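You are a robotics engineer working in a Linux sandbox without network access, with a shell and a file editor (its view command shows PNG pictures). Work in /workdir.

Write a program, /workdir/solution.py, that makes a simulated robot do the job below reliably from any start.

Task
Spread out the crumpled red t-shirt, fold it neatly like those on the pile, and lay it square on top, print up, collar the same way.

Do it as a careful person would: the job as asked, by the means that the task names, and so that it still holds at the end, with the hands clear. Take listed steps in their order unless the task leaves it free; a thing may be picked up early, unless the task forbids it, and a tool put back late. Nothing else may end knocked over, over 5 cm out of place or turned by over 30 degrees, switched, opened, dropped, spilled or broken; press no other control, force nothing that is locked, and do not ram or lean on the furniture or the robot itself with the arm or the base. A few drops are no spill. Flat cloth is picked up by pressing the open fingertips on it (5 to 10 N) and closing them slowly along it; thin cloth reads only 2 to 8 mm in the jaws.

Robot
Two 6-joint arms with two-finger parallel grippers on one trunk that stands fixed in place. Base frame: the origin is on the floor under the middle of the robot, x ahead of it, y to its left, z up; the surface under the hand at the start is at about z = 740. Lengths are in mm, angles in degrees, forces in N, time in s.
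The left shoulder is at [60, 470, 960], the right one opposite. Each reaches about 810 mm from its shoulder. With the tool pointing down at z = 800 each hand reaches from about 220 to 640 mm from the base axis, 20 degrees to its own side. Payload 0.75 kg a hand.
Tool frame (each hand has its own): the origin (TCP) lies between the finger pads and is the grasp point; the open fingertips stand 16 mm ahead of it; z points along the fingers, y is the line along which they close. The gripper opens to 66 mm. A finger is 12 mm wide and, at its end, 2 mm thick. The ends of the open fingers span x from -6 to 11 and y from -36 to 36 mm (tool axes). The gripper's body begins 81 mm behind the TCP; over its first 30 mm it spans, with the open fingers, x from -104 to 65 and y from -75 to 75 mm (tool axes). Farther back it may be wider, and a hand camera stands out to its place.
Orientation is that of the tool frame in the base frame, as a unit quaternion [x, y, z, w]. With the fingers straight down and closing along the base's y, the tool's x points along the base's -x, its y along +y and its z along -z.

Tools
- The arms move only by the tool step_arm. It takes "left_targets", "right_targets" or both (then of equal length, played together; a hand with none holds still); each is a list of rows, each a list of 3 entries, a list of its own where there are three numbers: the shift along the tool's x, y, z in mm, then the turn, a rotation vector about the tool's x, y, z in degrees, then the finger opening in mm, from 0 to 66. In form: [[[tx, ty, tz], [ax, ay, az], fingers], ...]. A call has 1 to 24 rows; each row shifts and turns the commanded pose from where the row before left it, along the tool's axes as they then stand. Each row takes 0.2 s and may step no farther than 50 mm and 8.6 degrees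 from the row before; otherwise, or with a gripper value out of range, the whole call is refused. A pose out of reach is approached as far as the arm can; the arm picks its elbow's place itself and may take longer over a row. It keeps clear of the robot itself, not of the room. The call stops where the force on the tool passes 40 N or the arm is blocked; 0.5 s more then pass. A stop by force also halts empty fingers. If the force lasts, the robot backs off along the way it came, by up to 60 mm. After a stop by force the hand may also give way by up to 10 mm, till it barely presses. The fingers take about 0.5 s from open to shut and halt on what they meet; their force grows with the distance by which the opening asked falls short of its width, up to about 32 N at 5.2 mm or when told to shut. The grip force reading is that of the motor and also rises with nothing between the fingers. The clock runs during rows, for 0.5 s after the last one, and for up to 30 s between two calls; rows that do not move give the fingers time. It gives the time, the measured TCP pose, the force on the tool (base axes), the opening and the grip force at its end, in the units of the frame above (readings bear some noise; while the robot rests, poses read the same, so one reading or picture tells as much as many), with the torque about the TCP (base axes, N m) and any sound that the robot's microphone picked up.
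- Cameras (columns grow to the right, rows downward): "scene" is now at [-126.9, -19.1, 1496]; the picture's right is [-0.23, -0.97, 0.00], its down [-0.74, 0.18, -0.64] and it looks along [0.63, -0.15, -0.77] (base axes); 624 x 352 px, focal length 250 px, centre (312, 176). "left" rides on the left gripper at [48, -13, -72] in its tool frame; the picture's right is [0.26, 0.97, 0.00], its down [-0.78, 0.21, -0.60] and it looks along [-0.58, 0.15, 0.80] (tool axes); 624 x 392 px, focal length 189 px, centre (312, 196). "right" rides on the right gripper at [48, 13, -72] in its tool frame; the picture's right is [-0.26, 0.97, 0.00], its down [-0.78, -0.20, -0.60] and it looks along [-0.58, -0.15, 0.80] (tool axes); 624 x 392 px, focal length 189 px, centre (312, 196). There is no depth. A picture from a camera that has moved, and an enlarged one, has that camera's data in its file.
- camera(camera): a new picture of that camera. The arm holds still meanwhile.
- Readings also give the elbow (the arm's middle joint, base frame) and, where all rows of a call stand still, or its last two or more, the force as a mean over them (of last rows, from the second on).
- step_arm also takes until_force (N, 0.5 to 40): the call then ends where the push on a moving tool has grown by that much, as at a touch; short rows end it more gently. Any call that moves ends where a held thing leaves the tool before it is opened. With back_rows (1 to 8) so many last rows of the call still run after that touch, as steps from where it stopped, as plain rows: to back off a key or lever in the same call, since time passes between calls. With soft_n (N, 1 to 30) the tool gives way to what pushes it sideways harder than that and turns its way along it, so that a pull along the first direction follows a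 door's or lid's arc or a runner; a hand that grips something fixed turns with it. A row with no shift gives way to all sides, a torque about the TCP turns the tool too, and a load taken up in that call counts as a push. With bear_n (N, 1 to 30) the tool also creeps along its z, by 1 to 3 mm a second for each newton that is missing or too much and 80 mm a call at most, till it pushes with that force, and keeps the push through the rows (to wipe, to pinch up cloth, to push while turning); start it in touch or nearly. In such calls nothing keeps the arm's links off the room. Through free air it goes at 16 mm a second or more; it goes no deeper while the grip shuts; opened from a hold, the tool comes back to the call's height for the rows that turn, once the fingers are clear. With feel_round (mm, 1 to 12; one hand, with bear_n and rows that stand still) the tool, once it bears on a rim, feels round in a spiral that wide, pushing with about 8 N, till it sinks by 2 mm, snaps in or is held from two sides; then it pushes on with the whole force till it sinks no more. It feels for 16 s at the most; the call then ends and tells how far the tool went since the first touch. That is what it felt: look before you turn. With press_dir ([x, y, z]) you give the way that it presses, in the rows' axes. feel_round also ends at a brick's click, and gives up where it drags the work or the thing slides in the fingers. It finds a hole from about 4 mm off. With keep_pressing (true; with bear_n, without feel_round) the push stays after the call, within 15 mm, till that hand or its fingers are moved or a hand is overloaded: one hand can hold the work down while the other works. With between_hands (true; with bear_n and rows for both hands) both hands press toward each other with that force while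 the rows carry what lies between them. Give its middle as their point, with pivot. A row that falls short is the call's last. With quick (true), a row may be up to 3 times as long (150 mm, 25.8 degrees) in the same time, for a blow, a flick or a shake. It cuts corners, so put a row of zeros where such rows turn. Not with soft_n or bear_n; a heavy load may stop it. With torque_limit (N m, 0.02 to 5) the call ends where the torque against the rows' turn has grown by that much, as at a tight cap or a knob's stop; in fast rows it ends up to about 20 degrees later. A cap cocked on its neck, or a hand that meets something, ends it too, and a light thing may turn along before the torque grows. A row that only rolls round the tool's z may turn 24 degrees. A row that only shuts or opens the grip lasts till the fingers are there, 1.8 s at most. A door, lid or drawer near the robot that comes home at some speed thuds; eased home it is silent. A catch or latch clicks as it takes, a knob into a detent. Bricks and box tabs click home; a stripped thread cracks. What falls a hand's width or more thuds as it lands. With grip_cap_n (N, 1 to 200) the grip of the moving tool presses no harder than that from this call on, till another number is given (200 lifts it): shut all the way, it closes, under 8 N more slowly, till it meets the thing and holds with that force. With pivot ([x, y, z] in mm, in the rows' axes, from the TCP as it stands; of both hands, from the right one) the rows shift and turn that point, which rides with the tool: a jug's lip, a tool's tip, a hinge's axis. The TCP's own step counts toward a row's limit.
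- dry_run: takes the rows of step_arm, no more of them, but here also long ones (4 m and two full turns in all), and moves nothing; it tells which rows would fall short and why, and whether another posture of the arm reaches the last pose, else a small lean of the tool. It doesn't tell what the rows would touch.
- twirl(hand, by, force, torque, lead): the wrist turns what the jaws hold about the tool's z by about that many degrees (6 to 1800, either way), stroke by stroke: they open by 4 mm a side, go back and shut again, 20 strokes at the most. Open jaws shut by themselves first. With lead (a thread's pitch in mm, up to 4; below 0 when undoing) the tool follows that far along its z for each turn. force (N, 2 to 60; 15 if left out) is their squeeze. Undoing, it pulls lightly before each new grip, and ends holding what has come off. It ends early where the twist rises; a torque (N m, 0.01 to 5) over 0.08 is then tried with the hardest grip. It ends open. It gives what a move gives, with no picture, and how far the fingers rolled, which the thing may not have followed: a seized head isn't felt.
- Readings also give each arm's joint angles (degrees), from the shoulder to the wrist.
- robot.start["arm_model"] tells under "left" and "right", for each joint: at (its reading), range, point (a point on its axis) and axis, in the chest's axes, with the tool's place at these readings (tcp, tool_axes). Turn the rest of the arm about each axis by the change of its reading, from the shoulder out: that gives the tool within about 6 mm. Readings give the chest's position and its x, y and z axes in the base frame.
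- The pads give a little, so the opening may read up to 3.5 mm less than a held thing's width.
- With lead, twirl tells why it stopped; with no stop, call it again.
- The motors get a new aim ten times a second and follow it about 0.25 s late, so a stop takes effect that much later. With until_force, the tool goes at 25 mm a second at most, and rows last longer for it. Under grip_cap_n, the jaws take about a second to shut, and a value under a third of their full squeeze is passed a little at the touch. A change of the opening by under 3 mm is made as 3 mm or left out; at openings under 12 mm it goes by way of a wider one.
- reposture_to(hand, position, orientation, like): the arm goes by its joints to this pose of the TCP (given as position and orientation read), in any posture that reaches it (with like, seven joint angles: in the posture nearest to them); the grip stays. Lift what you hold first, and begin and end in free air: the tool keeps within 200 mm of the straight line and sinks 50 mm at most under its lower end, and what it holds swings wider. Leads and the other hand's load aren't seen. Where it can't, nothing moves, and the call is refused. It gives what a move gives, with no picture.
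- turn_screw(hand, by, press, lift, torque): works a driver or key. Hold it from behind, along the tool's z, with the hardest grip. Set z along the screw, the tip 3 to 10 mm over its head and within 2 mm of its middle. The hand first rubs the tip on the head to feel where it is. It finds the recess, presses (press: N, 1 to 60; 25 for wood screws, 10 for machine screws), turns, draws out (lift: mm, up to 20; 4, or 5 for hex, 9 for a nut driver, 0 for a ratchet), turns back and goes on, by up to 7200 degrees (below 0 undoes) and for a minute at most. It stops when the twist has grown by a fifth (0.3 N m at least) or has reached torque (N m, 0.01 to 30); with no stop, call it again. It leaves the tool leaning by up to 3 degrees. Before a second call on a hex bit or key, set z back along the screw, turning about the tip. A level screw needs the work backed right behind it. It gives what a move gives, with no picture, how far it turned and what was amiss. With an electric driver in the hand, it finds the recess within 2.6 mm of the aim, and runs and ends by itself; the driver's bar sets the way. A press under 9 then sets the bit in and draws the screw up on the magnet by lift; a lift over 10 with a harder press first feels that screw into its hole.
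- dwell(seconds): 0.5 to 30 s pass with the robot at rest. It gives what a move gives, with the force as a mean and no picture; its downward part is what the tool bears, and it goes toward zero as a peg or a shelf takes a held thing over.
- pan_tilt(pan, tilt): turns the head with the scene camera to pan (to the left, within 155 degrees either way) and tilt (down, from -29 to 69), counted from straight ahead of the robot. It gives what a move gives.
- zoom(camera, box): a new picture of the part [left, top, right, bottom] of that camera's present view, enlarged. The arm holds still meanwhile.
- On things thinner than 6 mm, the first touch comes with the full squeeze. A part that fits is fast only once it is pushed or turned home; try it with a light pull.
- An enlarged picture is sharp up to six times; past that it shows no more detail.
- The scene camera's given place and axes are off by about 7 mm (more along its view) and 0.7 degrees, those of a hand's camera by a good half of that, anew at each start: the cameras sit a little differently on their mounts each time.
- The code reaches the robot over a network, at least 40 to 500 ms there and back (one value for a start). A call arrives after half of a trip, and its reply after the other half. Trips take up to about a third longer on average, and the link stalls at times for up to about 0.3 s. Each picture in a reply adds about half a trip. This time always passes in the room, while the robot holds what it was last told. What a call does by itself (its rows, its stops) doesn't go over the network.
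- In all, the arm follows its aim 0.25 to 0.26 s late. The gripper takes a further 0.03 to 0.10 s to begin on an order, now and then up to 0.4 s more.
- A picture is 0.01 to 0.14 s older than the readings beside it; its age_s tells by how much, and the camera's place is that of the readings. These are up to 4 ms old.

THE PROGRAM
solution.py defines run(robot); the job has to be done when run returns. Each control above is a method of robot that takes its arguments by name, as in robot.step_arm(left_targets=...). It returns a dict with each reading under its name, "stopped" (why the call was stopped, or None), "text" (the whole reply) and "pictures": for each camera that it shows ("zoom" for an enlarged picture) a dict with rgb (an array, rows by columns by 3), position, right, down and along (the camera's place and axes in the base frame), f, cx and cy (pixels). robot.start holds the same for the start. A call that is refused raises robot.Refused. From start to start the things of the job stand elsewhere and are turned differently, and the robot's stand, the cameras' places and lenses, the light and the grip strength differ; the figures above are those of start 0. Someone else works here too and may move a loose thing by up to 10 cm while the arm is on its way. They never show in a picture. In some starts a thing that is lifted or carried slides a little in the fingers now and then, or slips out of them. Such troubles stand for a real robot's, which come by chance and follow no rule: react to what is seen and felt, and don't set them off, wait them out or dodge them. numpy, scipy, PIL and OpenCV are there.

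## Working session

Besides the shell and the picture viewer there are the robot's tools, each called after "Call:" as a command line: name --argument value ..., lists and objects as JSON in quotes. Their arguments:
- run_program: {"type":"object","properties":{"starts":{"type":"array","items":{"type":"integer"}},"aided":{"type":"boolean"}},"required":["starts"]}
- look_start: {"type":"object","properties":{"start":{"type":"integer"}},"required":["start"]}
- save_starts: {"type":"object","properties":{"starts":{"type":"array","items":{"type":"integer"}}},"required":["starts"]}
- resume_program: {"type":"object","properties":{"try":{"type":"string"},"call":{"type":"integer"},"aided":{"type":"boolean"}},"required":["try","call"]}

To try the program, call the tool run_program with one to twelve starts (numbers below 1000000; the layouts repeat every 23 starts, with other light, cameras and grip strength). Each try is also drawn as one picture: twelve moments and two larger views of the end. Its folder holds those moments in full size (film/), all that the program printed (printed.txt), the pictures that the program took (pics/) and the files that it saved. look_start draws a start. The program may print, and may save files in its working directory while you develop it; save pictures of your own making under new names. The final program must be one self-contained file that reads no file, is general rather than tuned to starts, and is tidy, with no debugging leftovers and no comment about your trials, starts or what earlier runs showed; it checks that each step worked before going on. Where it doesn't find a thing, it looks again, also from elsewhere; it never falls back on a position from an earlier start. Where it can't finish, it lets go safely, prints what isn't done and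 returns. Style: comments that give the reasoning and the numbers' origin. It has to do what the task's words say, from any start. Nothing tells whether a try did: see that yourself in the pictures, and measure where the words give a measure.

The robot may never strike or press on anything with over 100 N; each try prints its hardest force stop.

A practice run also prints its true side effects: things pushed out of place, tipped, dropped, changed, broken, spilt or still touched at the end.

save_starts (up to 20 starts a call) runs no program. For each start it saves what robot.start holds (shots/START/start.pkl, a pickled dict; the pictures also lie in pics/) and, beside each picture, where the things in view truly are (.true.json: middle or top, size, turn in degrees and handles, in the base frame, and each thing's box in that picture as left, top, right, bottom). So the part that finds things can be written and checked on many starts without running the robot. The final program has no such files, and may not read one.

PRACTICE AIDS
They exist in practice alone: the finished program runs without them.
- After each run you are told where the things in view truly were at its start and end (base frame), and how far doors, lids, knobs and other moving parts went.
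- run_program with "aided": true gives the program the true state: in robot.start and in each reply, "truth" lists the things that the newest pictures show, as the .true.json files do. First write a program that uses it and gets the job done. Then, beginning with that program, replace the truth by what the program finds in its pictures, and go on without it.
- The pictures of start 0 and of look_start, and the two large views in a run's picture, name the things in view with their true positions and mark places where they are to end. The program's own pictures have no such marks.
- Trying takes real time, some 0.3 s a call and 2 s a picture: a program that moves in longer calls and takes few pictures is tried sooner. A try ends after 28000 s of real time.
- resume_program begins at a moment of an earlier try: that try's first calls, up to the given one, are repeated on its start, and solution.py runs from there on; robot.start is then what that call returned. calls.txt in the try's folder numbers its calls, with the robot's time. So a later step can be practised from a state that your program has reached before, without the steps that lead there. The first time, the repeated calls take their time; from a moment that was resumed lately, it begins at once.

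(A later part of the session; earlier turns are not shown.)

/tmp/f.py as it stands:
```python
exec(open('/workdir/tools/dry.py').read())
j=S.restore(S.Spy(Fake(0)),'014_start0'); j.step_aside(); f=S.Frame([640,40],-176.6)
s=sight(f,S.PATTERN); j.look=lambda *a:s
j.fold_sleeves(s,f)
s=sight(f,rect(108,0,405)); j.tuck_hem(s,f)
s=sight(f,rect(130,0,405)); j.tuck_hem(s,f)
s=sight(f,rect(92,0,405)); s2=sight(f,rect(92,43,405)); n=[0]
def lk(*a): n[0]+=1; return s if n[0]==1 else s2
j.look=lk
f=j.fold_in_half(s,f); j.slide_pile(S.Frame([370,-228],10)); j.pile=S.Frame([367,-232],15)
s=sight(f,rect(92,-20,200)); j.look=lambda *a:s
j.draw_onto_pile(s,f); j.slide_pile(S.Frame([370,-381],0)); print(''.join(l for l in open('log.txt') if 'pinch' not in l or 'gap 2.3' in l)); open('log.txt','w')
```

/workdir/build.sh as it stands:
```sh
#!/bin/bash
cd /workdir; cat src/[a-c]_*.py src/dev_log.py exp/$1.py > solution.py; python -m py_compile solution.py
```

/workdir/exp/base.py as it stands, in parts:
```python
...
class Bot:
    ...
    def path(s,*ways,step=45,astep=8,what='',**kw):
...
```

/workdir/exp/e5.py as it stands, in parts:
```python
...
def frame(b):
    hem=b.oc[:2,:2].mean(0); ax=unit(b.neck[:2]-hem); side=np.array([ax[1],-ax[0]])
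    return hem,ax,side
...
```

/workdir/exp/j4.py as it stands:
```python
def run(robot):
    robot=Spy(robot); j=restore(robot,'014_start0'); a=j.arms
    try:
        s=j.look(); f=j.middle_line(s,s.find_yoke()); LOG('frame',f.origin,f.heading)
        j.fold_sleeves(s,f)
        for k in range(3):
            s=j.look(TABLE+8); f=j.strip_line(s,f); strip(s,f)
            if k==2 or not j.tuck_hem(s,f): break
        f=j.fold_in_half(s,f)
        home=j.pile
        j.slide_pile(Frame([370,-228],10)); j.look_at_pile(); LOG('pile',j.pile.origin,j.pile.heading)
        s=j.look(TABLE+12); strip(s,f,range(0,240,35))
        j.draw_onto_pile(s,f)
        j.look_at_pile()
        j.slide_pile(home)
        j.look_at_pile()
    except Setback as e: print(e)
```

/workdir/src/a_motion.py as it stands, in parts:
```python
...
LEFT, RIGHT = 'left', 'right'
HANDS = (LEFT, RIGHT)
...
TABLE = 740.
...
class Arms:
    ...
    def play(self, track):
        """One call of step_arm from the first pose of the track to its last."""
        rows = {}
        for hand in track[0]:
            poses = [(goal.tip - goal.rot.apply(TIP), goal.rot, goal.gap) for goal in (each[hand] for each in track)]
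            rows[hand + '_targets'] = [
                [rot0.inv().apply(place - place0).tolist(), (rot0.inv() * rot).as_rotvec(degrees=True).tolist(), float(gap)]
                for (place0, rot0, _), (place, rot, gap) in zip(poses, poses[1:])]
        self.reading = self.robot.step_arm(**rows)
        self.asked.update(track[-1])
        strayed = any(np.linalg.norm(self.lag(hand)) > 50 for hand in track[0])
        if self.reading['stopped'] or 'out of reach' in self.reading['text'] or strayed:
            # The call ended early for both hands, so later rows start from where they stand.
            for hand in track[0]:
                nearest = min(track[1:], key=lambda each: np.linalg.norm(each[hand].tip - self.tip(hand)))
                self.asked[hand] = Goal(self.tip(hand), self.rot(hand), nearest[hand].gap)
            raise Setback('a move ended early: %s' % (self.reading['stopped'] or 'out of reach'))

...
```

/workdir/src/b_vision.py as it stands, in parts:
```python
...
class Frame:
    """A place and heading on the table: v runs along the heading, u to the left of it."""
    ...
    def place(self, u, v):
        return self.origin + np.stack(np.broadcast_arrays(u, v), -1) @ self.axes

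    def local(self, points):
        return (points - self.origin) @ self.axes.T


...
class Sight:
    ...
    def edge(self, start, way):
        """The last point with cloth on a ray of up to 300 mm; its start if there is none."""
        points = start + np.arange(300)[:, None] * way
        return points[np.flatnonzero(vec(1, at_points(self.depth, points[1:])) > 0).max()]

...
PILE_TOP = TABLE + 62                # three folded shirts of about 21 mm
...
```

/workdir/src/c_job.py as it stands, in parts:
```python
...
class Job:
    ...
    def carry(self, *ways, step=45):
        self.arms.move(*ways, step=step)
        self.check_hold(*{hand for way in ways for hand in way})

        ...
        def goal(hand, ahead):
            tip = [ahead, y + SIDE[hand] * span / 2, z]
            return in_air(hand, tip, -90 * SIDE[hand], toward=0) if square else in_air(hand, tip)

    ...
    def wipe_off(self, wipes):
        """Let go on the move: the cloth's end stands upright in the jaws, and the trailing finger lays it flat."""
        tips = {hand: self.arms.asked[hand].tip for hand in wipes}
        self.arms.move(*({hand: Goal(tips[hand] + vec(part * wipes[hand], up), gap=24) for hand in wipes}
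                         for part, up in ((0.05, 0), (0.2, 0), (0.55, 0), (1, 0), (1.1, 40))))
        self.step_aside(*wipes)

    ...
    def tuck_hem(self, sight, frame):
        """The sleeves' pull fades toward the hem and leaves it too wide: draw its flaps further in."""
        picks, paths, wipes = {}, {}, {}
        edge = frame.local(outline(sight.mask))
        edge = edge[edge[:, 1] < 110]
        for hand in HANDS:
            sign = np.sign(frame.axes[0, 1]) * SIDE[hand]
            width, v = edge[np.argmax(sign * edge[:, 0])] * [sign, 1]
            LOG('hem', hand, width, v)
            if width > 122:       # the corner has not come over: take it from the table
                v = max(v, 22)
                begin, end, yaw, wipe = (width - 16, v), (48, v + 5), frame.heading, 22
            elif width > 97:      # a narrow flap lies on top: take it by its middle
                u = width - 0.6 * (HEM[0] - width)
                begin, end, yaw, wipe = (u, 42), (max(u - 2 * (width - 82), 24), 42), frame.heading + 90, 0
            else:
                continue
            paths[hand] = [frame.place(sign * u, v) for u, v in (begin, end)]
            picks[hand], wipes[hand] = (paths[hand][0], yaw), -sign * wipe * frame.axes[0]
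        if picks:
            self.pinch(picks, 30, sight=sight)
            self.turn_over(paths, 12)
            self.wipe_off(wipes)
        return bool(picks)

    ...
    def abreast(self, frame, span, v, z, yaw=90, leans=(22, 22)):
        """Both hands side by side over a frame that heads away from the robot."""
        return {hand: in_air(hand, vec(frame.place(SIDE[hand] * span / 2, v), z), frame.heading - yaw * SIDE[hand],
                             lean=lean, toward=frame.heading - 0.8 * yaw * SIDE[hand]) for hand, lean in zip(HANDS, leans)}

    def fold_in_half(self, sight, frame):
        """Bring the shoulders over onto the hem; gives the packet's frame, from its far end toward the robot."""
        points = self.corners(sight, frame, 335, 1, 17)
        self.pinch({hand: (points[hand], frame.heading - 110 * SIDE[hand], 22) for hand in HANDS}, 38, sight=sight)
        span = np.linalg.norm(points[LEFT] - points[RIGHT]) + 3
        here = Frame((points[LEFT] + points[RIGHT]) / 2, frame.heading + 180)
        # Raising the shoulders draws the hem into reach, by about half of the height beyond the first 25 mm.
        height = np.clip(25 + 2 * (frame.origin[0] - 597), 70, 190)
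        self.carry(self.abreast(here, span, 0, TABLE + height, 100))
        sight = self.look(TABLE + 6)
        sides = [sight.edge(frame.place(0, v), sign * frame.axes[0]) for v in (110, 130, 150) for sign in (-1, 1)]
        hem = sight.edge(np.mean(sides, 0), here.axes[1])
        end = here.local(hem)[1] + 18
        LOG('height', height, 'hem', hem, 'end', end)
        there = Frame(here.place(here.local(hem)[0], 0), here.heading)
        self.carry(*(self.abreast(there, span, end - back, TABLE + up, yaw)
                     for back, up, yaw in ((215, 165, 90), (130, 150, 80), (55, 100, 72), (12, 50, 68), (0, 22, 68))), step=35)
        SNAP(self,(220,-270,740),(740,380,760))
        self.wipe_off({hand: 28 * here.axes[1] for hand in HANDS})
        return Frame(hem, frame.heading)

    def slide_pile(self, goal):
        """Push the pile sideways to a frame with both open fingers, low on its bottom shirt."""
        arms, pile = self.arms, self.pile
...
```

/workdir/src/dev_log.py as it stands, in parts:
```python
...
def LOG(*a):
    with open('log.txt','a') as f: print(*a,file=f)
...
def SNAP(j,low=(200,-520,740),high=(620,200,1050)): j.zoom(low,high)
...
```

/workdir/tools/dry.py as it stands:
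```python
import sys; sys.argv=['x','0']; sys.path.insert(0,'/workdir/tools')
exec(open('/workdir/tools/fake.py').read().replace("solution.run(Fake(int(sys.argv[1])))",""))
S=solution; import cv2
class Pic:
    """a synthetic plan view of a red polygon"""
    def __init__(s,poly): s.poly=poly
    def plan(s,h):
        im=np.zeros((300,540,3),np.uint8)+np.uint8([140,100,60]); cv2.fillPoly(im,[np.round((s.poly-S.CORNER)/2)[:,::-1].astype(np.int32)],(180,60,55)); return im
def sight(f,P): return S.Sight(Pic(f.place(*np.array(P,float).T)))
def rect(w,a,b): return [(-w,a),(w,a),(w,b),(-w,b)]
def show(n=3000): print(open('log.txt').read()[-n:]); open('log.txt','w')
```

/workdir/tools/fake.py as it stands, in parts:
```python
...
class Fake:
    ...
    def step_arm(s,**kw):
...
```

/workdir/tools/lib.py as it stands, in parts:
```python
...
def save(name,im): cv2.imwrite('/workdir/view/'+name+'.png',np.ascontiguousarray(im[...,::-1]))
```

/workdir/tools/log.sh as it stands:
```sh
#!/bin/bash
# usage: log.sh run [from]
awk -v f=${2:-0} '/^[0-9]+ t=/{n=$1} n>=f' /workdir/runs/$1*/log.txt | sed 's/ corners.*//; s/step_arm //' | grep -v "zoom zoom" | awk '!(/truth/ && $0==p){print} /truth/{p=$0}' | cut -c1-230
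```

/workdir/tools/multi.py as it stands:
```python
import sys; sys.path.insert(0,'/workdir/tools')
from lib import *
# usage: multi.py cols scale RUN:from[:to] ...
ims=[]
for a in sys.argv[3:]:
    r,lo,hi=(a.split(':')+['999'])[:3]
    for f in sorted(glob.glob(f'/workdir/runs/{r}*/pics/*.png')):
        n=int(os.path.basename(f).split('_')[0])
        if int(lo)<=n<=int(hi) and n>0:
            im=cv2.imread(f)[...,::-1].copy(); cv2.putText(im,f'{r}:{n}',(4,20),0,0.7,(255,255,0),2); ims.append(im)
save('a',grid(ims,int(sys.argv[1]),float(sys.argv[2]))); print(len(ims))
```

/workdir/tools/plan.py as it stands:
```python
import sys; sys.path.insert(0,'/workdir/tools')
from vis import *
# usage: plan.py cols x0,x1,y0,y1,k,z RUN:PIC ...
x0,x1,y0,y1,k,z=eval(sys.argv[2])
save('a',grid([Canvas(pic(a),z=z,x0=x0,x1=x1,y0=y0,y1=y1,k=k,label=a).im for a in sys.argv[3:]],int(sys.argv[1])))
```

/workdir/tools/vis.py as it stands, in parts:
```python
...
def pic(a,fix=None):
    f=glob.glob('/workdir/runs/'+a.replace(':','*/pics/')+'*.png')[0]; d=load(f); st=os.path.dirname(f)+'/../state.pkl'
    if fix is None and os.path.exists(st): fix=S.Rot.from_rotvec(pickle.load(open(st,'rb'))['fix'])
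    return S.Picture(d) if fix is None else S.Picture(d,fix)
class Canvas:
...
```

View /workdir/view/a.png

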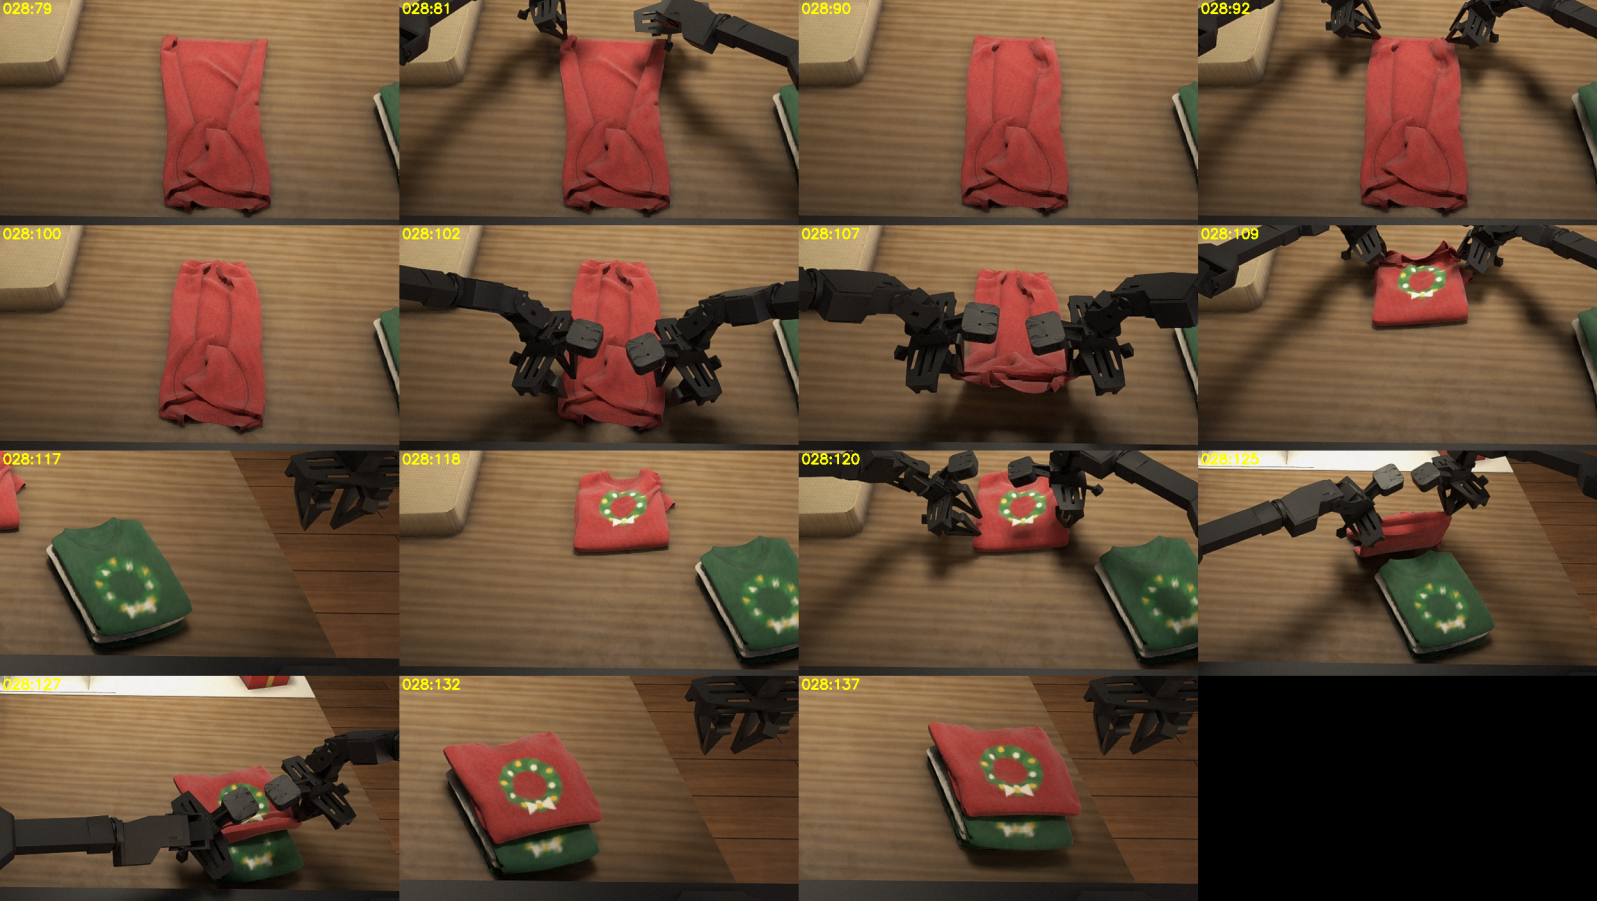

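```bash
cd /workdir && python tools/plan.py 4 200,600,-440,-40,1.0,795 028:117 028:125 028:127 028:132; cp view/a.png view/b.png; python tools/plan.py 3 380,720,-170,190,1.5,752 028:109 028:118; ls runs/028_start0/film; grep -n "truth" runs/028_start0/log.txt | sed 's/ corners.*//' | tail -14
```

```text
00_69s.png
01_83s.png
02_90s.png
03_104s.png
04_109s.png
05_123s.png
06_135s.png
07_156s.png
08_167s.png
09_193s.png
10_204s.png
11_216s.png
116:     truth [[614, 55, 746], [597, 25, 754], [598, -92, 741], [594, 47, 751]] neck [673, 16, 742] open 0.29 top 778.0
118:     truth [[611, 57, 746], [595, 23, 757], [595, -98, 741], [590, 49, 751]] neck [662, 19, 742] open 0.28 top 779.0
121:     truth [[519, -147, 746], [520, -185, 760], [541, -300, 741], [507, -158, 759]] neck [597, -170, 742] open 0.21 top 889.0
123:     truth [[519, -147, 746], [520, -185, 759], [541, -300, 741], [507, -158, 758]] neck [597, -170, 742] open 0.21 top 889.0
125:     truth [[436, -203, 808], [439, -241, 821], [427, -345, 765], [416, -213, 819]] neck [462, -231, 787] open 0.26 top 843.0
127:     truth [[436, -203, 808], [439, -241, 821], [427, -346, 765], [416, -213, 819]] neck [462, -231, 787] open 0.26 top 843.0
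129:     truth [[431, -205, 810], [432, -244, 821], [424, -346, 764], [410, -215, 820]] neck [462, -234, 792] open 0.27 top 837.0
131:     truth [[426, -204, 811], [426, -242, 819], [423, -349, 766], [405, -213, 820]] neck [456, -230, 795] open 0.29 top 838.0
133:     truth [[426, -204, 810], [427, -242, 820], [422, -349, 766], [405, -213, 820]] neck [456, -231, 794] open 0.29 top 835.0
135:     truth [[426, -204, 810], [427, -242, 820], [422, -349, 766], [405, -213, 820]] neck [456, -231, 794] open 0.29 top 835.0
137:     truth [[426, -204, 810], [427, -242, 820], [422, -349, 766], [405, -213, 820]] neck [456, -231, 794] open 0.29 top 835.0
139:     truth [[468, -370, 810], [462, -407, 821], [434, -509, 765], [446, -375, 820]] neck [492, -402, 793] open 0.29 top 835.0
141:     truth [[468, -370, 810], [462, -407, 821], [434, -509, 765], [446, -375, 820]] neck [492, -402, 793] open 0.29 top 835.0
143:     truth [[468, -370, 810], [462, -407, 821], [434, -509, 765], [446, -375, 820]] neck [492, -402, 793] open 0.29 top 835.0
```

View /workdir/view/b.png

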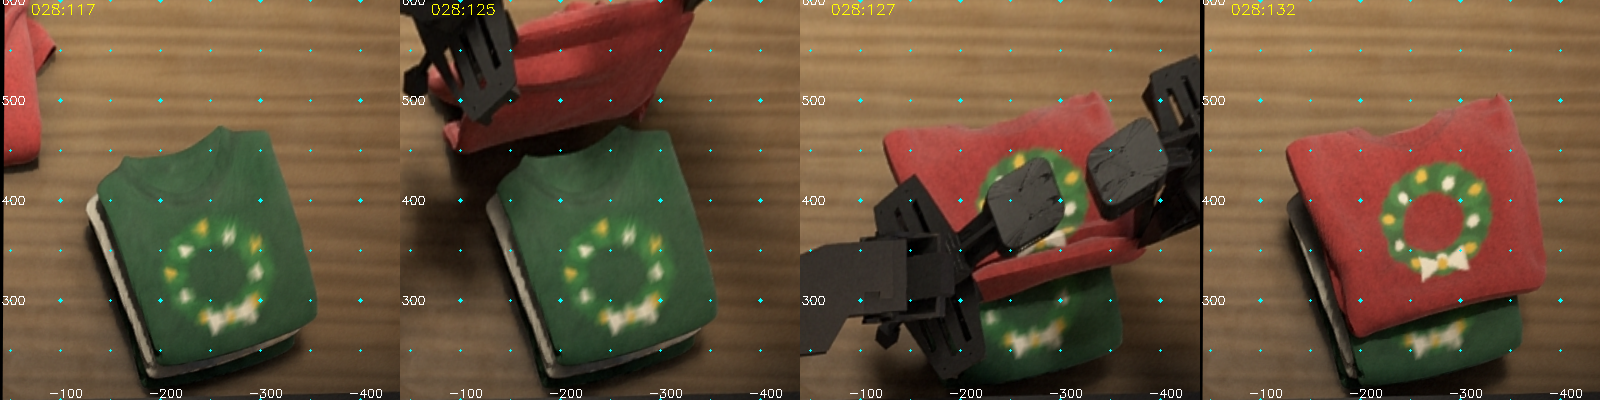

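View /workdir/view/a.png

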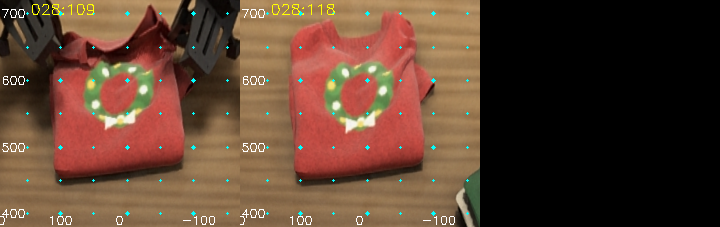

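```bash
cd /workdir; cp src/c_job.py exp/c_job_028.py; python - <<'EOF'
s=open('src/c_job.py').read()
s=s.replace("edge = edge[edge[:, 1] < 110]","edge = edge[edge[:, 1] < 75]").replace("elif width > 97: ","elif width > 101:")
s=s.replace("(max(u - 2 * (width - 82), 24), 42)","(max(u - 2 * (width - 80), 22), 42)")
s=s.replace('''        span = np.linalg.norm(points[LEFT] - points[RIGHT]) + 3
        here = Frame(''','''        span = np.linalg.norm(points[LEFT] - points[RIGHT])
        here = Frame(''')
s=s.replace("self.carry(self.abreast(here, span, 0, TABLE + height, 100))","self.carry(self.abreast(here, span - 16, 0, TABLE + height, 100))")
s=s.replace("np.clip(25 + 2 * (frame.origin[0] - 597), 70, 190)","np.clip(25 + 2 * (frame.origin[0] - 600), 70, 160)")
s=s.replace("end = here.local(hem)[1] + 18","end = here.local(hem)[1] + 8")
s=s.replace('''        self.carry(*(self.abreast(there, span, end - back, TABLE + up, yaw)
                     for back, up, yaw in ((215, 165, 90), (130, 150, 80), (55, 100, 72), (12, 50, 68), (0, 22, 68))), step=35)''',
'''        self.carry(*(self.abreast(there, span - 4, part * end, TABLE + up, yaw)
                     for part, up, yaw in ((0.2, 85, 95), (0.45, 65, 88), (0.85, 55, 72), (1, 22, 68))), step=35)''')
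a=s.index("        span = np.linalg.norm(points[LEFT] - points[RIGHT]) + 3\n        here, pile")
s=s[:a]+'''        span = np.linalg.norm(points[LEFT] - points[RIGHT])
        here, pile = Frame((points[LEFT] + points[RIGHT]) / 2, frame.heading + 180), self.pile
        LOG('length', length, 'span', span)

        def at(place, v, z, closer=12):
            return self.abreast(place, span - closer, v, z, 90, leans)

        behind = Frame(pile.place(0, 130), pile.heading)
        between = Frame((here.place(0, 70) + behind.origin) / 2, behind.heading + 5)
        self.carry(at(here, 20, TABLE + 65), at(here, 70, TABLE + 135), at(between, 0, TABLE + 135), at(behind, 0, TABLE + 135), step=30)
        self.carry(at(pile, 30, PILE_TOP + 118), at(pile, -10, PILE_TOP + 145), step=25)
        SNAP(self,(200,-450,740),(700,200,900))
        self.carry(at(pile, -55, PILE_TOP + 85, 4), at(pile, -85, PILE_TOP + 35, 0), step=25)
        SNAP(self,(200,-450,740),(700,200,900))
        lag = {hand: self.arms.lag(hand) for hand in HANDS}
        LOG('lag', lag)
        self.carry({hand: goal._replace(tip=goal.tip - lag[hand]) for hand, goal in at(pile, -100, PILE_TOP + 22, 0).items()})
        self.wipe_off({hand: -22 * pile.axes[1] for hand in HANDS})
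'''
open('src/c_job.py','w').write(s)
s=open('src/a_motion.py').read()
s=s.replace("self.robot.step_arm(**rows)","self.robot.step_arm(**rows, grip_cap_n=30)")
open('src/a_motion.py','w').write(s)
EOF
sed -i 's/Frame(\[370,-228\],10)/Frame([375,-215],3)/' exp/j4.py; ./build.sh j4; cd /tmp && rm -f log.txt; python /tmp/f.py 2>&1 | sed 's/F\[[^]]*\]//g; s/real=0 step_arm//' | tail -22
```

```text
45 t=81.1  carry<fold_in_half | l [601, 109, 762]  gap 2.3/0 | r [611, -32, 762]  gap 2.3/0
46 t= real=0 zoom zoom<SNAP
47 t=82.8  wipe_off<fold_in_half | l [632, 111, 802]  gap 24.0/0 | r [642, -31, 802]  gap 24.0/0
48 t=86.5  step_aside<wipe_off | l [300, 470, 980]  gap 40.0/0 | r [301, -470, 980]  gap 40.0/0
49 t=90.6  slide_pile | r [385, -519, 772]  gap 66.0/0
50 t=94.9  slide_pile | r [393, -353, 765]  gap 66.0/0
51 t=99.2  slide_pile | r [301, -470, 980]  gap 40.0/0
58 t=108.9  pinch<draw_onto_pile | l [413, 100, 714]  gap 2.3/0 | r [422, -45, 708]  gap 2.3/0
length 200.50699069817844 span 145.0034482348609
59 t=112.8  carry<draw_onto_pile | l [475, -134, 875]  gap 2.3/0 | r [510, -262, 875]  gap 2.3/0
60 t=114.9  carry<draw_onto_pile | l [340, -171, 947]  gap 2.3/0 | r [375, -299, 947]  gap 2.3/0
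61 t= real=0 zoom zoom<SNAP
62 t=117.0  carry<draw_onto_pile | l [266, -184, 837]  gap 2.3/0 | r [304, -324, 837]  gap 2.3/0
63 t= real=0 zoom zoom<SNAP
lag {'left': array([5.68434189e-14, 3.97903932e-13, 0.00000000e+00]), 'right': array([ 3.97903932e-13, -4.54747351e-13,  0.00000000e+00])}
64 t=117.9  carry<draw_onto_pile | l [251, -188, 824]  gap 2.3/0 | r [290, -328, 824]  gap 2.3/0
65 t=119.6  wipe_off<draw_onto_pile | l [228, -194, 864]  gap 24.0/0 | r [266, -334, 864]  gap 24.0/0
66 t=123.9  step_aside<wipe_off | l [300, 470, 980]  gap 40.0/0 | r [301, -470, 980]  gap 40.0/0
67 t=127.4  slide_pile | r [334, -106, 772]  gap 66.0/0
68 t=131.5  slide_pile | r [371, -254, 765]  gap 66.0/0
69 t=135.6  slide_pile | r [301, -470, 980]  gap 40.0/0
```

Call:
resume_program --try "017_start0" --call 44 --aided true

```text
start 0: the program ran to its end; ended at 197 s after 56 calls; force stops 0; side effects: none; picture: runs/029_start0/film.png
truly, at the start (base frame, mm): small red t-shirt middle [394.0, 42.0, 753.0], its own corners (two of the hem, then the upper outer ends) [[438.0, 176.0, 757.0], [318.0, 35.0, 741.0], [571.0, 74.0, 744.0], [424.0, 3.0, 756.0]], the middle of its top edge [422.0, 15.0, 750.0], 35% lying open; folded green t-shirt middle [370.0, -381.0, 792.0], turned -90.0 degrees; folded cream t-shirt middle [378.0, -375.0, 771.0], turned -89.0 degrees; folded green t-shirt middle [370.0, -383.0, 750.0], turned -91.0 degrees
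truly, at the end (base frame, mm): small red t-shirt middle [342.0, -405.0, 814.0], its own corners (two of the hem, then the upper outer ends) [[425.0, -398.0, 821.0], [418.0, -457.0, 811.0], [386.0, -375.0, 812.0], [391.0, -410.0, 825.0]], the middle of its top edge [438.0, -392.0, 820.0], 27% lying open; folded green t-shirt middle [382.0, -391.0, 792.0], turned -87.0 degrees; folded cream t-shirt middle [390.0, -383.0, 771.0], turned -87.0 degrees; folded green t-shirt middle [386.0, -387.0, 750.0], turned -88.0 degrees; low laundry basket middle [640.0, 470.0, 777.0], turned -87.0 degrees
```

```bash
cd /workdir; tools/log.sh 029 | grep -v truth | cut -c1-150; python tools/multi.py 4 0.64 029:75
```

```text
frame [644.83407242  35.93690155] -176.3748414351775
2 t=75.6 real=4 pinch<fold_sleeves | l [339, 240, 797] F[1, -2, 3] gap 40.0/0 | r [346, -212, 798] F[2, 1, 4] gap 40.2/0
4 t=77.3 real=5 pinch<fold_sleeves | l [329, 238, 743] F[2, 1, 11] gap 40.0/0 | r [340, -209, 743] F[0, 0, 8] gap 40.0/0
5 t=83.4 real=82 pinch<fold_sleeves | l [330, 236, 743] F[0, 1, 9] gap 3.6/7 | r [340, -208, 742] F[2, 1, 10] gap 1.7/32
6 t=86.6 real=40 carry<turn_over | l [331, 12, 766] F[-5, 11, 2] gap 3.4/6
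fold at 92.00000000000006 more 8.000000000000114
   widths [(20, -104, 153), (75, 0, 158), (130, 0, 159), (185, -96, 159), (240, -90, 164), (295, -89, 228), (350, -93, 235), (405, -82, 107)]
8 t=87.8 real=13 carry<fold_sleeves | l [328, 3, 753] F[-5, 11, 4] gap 3.4/7
9 t=89.5 real=18 wipe_off<fold_sleeves | l [332, -46, 786] F[-6, 14, 0] gap 24.4/0
10 t=93.1 real=27 step_aside<wipe_off | l [302, 470, 980] F[3, 0, -5] gap 40.4/0
11 t=96.2 real=26 carry<turn_over | r [308, 21, 775] F[-5, -11, 1] gap 1.7/32
fold at 115.49999999999994 more 54.999999999999886
   widths [(20, 0, 0), (75, 0, 0), (130, 0, 0), (185, 0, 0), (240, 0, 111), (295, -87, 112), (350, -91, 116), (405, -84, 102)]
13 t=98.0 real=14 carry<fold_sleeves | r [304, 76, 758] F[-6, -16, 2] gap 1.7/32
14 t=99.7 real=11 wipe_off<fold_sleeves | r [299, 125, 787] F[-4, -11, -1] gap 23.8/0
15 t=103.6 real=5 step_aside<wipe_off | r [301, -469, 982] F[1, 0, -5] gap 39.7/0
   widths [(20, -100, 109), (75, -104, 105), (130, -98, 97), (185, -95, 91), (240, -89, 89), (295, -91, 92), (350, -95, 94), (405, 0, 52)]
hem left 103.8795086249468 74.95167936367325
hem right 111.00053607423833 3.0450288362276
17 t=107.8 real=4 pinch<tuck_hem | l [598, 117, 796] F[-6, 3, 3] gap 30.4/0 | r [600, -60, 795] F[-14, -8, 3] gap 29.8/0
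19 t=109.5 real=4 pinch<tuck_hem | l [591, 106, 747] F[2, -1, 6] gap 30.4/0 | r [600, -51, 754] F[-11, -8, 11] gap 29.6/0
20 t=115.6 real=42 pinch<tuck_hem | l [592, 104, 747] F[-8, 4, 10] gap 3.7/9 | r [600, -48, 753] F[0, -1, 10] gap 1.8/32
21 t=117.7 real=14 carry<turn_over | l [603, 68, 765] F[1, -1, 3] gap 3.4/7 | r [602, 3, 766] F[2, 0, 2] gap 1.8/32
22 t=119.7 real=11 wipe_off<tuck_hem | l [596, 71, 772] F[14, -8, -5] gap 24.4/0 | r [596, 0, 774] F[14, 9, -6] gap 23.8/0
23 t=123.6 real=6 step_aside<wipe_off | l [305, 469, 983] F[7, 0, 1] gap 40.4/0 | r [305, -469, 985] F[7, 0, 1] gap 39.8/0
   widths [(20, -83, 76), (75, -83, 83), (130, -88, 89), (185, -89, 92), (240, -88, 91), (295, -92, 91), (350, -95, 94), (405, 0, 70)]
hem left 83.13902668727431 34.945282232045926
hem right 82.2533565852231 62.82645070546762
25 t=128.2 real=3 pinch<fold_in_half | l [277, 101, 793] F[0, -2, 3] gap 37.4/0 | r [272, -52, 796] F[0, 2, 3] gap 36.8/0
27 t=129.9 real=3 pinch<fold_in_half | l [267, 98, 746] F[1, 2, 11] gap 37.2/0 | r [263, -46, 747] F[1, 0, 10] gap 36.7/0
28 t=136.1 real=38 pinch<fold_in_half | l [266, 97, 746] F[0, 2, 10] gap 3.1/13 | r [265, -43, 747] F[2, 1, 11] gap 3.4/32
29 t=137.6 real=12 carry<fold_in_half | l [268, 99, 839] F[-1, 0, -7] gap 2.8/12 | r [270, -48, 842] F[1, 0, -6] gap 3.2/32
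height 110.76565766566046 hem [618.92454208  31.64052956] end 366.5000000000001
31 t=141.5 real=34 carry<fold_in_half | l [633, 111, 772] F[-13, 7, 3] gap 2.8/12 | r [638, -45, 778] F[2, 2, 2] gap 3.1/32
33 t=143.5 real=23 wipe_off<fold_in_half | l [661, 114, 787] F[-4, 2, -2] gap 23.8/0 | r [665, -48, 793] F[-7, -2, -1] gap 24.1/0
34 t=147.3 real=9 step_aside<wipe_off | l [306, 468, 983] F[7, 0, 1] gap 39.8/0 | r [306, -470, 986] F[6, 0, 2] gap 40.1/0
35 t=151.4 real=4 slide_pile<_run_code | r [392, -522, 786] F[2, 0, 3] gap 66.0/0
36 t=155.9 real=8 slide_pile<_run_code | r [387, -343, 754] F[6, 1, -6] gap 66.0/0
37 t=160.2 real=3 slide_pile<_run_code | r [300, -470, 982] F[0, 0, -6] gap 40.0/0
pile [ 357.98704054 -233.96384526] 11.594757080078125
   widths [(0, -103, 86), (35, -100, 91), (70, -95, 95), (105, -95, 102), (140, -89, 61), (175, 0, 0), (210, 0, 0)]
40 t=164.7 real=3 pinch<draw_onto_pile | l [499, 111, 796] F[-7, 4, 3] gap 43.8/0 | r [517, -56, 800] F[2, 2, 2] gap 44.0/0
42 t=166.3 real=7 pinch<draw_onto_pile | l [497, 101, 750] F[-7, 6, 12] gap 43.8/0 | r [512, -50, 748] F[8, 6, 14] gap 44.0/0
43 t=168.4 real=24 pinch<draw_onto_pile | l [498, 99, 751] F[-3, 3, 9] gap 5.9/23 | r [511, -49, 748] F[12, 9, 12] gap 9.6/32
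length 147.43056535850974 span 155.46382215808285
44 t=172.5 real=33 carry<draw_onto_pile | l [484, -131, 878] F[-9, 12, 0] gap 5.4/21 | r [504, -280, 872] F[11, 5, -2] gap 9.2/30
45 t=174.6 real=14 carry<draw_onto_pile | l [347, -164, 919] F[7, -18, -1] gap 5.4/21 | r [370, -308, 950] F[7, 3, -1] gap 9.2/31
47 t=177.1 real=23 carry<draw_onto_pile | l [276, -173, 842] F[1, -2, 3] gap 5.4/22 | r [300, -329, 849] F[1, 1, 1] gap 9.2/31
lag {'left': array([17.62481642,  2.19546488,  4.7062417 ]), 'right': array([ 8.86140909, -1.40637878, 11.85204327])}
49 t=178.3 real=9 carry<draw_onto_pile | l [248, -178, 826] F[2, -2, 4] gap 5.4/22 | r [278, -329, 825] F[1, 0, 4] gap 9.2/31
50 t=180.0 real=12 wipe_off<draw_onto_pile | l [220, -176, 824] F[1, 0, -6] gap 24.4/0 | r [246, -336, 853] F[0, 0, -5] gap 24.2/0
51 t=184.2 real=8 step_aside<wipe_off | l [299, 468, 986] F[-5, 0, -4] gap 40.4/0 | r [299, -469, 988] F[-6, 1, -3] gap 40.2/0
53 t=188.3 real=2 slide_pile<_run_code | r [343, -108, 783] F[2, 1, 3] gap 66.0/0
54 t=192.6 real=24 slide_pile<_run_code | r [376, -269, 760] F[-3, -3, 0] gap 66.0/0
55 t=196.8 real=3 slide_pile<_run_code | r [301, -471, 982] F[2, 0, -5] gap 40.0/0
13
```

View /workdir/view/a.png

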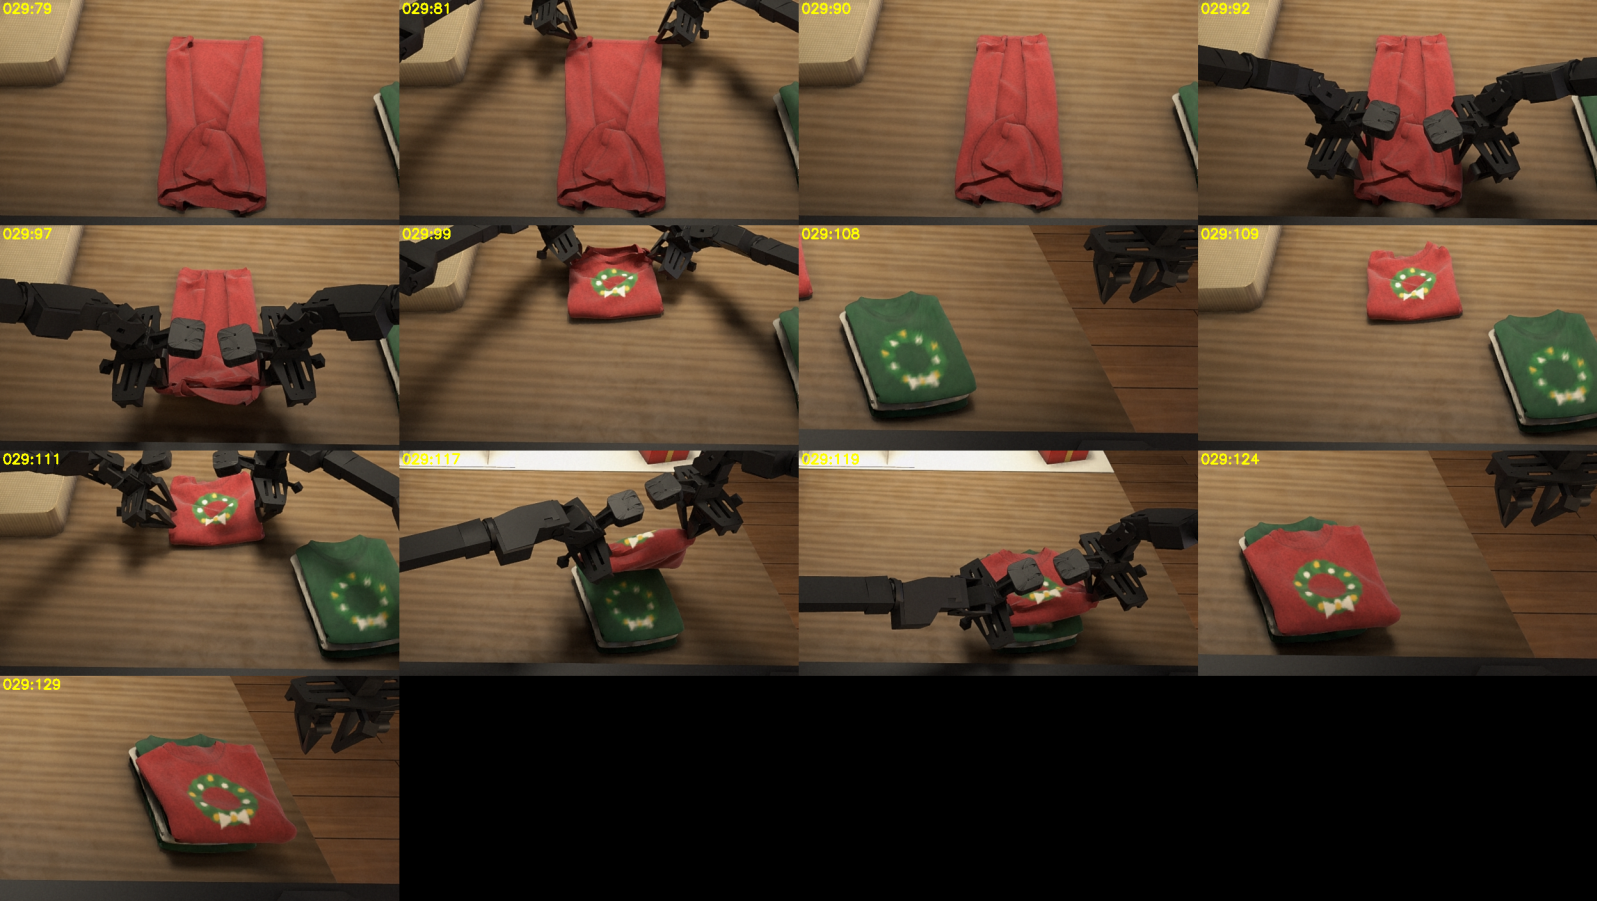

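```bash
cd /workdir && cat tools/vis.py | head -40; python - <<'EOF'
import sys; sys.path.insert(0,'/workdir/tools')
from vis import *
ims=[Canvas(pic('029:090'),z=748,x0=200,x1=700,y0=-120,y1=160,k=1,label='090').im,
Canvas(pic('029:109'),z=755,x0=420,x1=720,y0=-120,y1=160,k=0.6,label='109').im,
Canvas(pic('029:124'),z=812,x0=200,x1=500,y0=-390,y1=-100,k=0.6,label='124').im,
Canvas(pic('029:129'),z=812,x0=200,x1=500,y0=-550,y1=-260,k=0.6,label='129').im]
print([i.shape for i in ims])
H=max(i.shape[0] for i in ims)
save('a',np.hstack([np.pad(i,((0,H-i.shape[0]),(0,0),(0,0))) for i in ims]))
EOF
```

```text
import sys; sys.path.insert(0,'/workdir/tools'); sys.path.insert(0,'/workdir')
from lib import load,grid,save,glob,np,cv2
import time,types,os,pickle
S=types.ModuleType('S'); exec(''.join(open(f).read() for f in sorted(glob.glob('/workdir/src/[a-c]_*.py'))),S.__dict__)
def pic(a,fix=None):
    f=glob.glob('/workdir/runs/'+a.replace(':','*/pics/')+'*.png')[0]; d=load(f); st=os.path.dirname(f)+'/../state.pkl'
    if fix is None and os.path.exists(st): fix=S.Rot.from_rotvec(pickle.load(open(st,'rb'))['fix'])
    return S.Picture(d) if fix is None else S.Picture(d,fix)
class Canvas:
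    def __init__(s,p,z=744,x0=200,x1=740,y0=-280,y1=400,k=1.25,label=''):
        s.x1,s.y1,s.k=x1,y1,k
        X,Y=np.meshgrid(np.arange(x1,x0,-k),np.arange(y1,y0,-k),indexing='ij'); s.im=p.sample(np.dstack([X,Y,X*0+z]))
        for x in range(-1000,1000,50):
            for y in range(-1000,1000,50): s.dot([x,y],(0,255,255),2 if x%100==0 and y%100==0 else 1)
        for x in range(300,800,100): cv2.putText(s.im,str(x),(1,s.px([x,0])[1]+4),0,.4,(255,255,255),1)
        for y in range(-500,600,100): cv2.putText(s.im,str(y),(s.px([0,y])[0]-12,s.im.shape[0]-3),0,.4,(255,255,255),1)
        cv2.putText(s.im,label,(30,14),0,.5,(255,255,0),1)
    def px(s,p): return (int(round((s.y1-p[1])/s.k)),int(round((s.x1-p[0])/s.k)))
    def dot(s,p,c=(255,255,255),r=1): cv2.circle(s.im,s.px(p),r,c,-1)
    def poly(s,P,c=(255,255,255)): cv2.polylines(s.im,[np.array([s.px(p) for p in P])],True,c,1)
def yoke(p,label='',**k):
    t=time.time(); g=S.Sight(p); t1=time.time(); f=g.find_yoke(); m=g.matches(f)
    print(label,'%.2f %.2f s'%(t1-t,time.time()-t1),f.origin.round(),round(f.heading),'yoke %.2f neck %.2f all %.2f'%(m[S.YOKE].mean(),m[S.NECK].mean(),m.mean()),'print',S.area(g.printed),'area',S.area(g.mask))
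    c=Canvas(p,label=label,**k); c.poly(S.outline(g.mask),(0,0,255))
    for e,ok in zip(f.place(*S.EDGE.T),m): c.dot(e,(0,255,0) if ok else (255,255,255))
    return c.im
if __name__=='__main__':
    save('a',grid([yoke(pic(a),a) for a in sys.argv[2:]],int(sys.argv[1])))
[(500, 280, 3), (500, 467, 3), (500, 484, 3), (500, 484, 3)]
```

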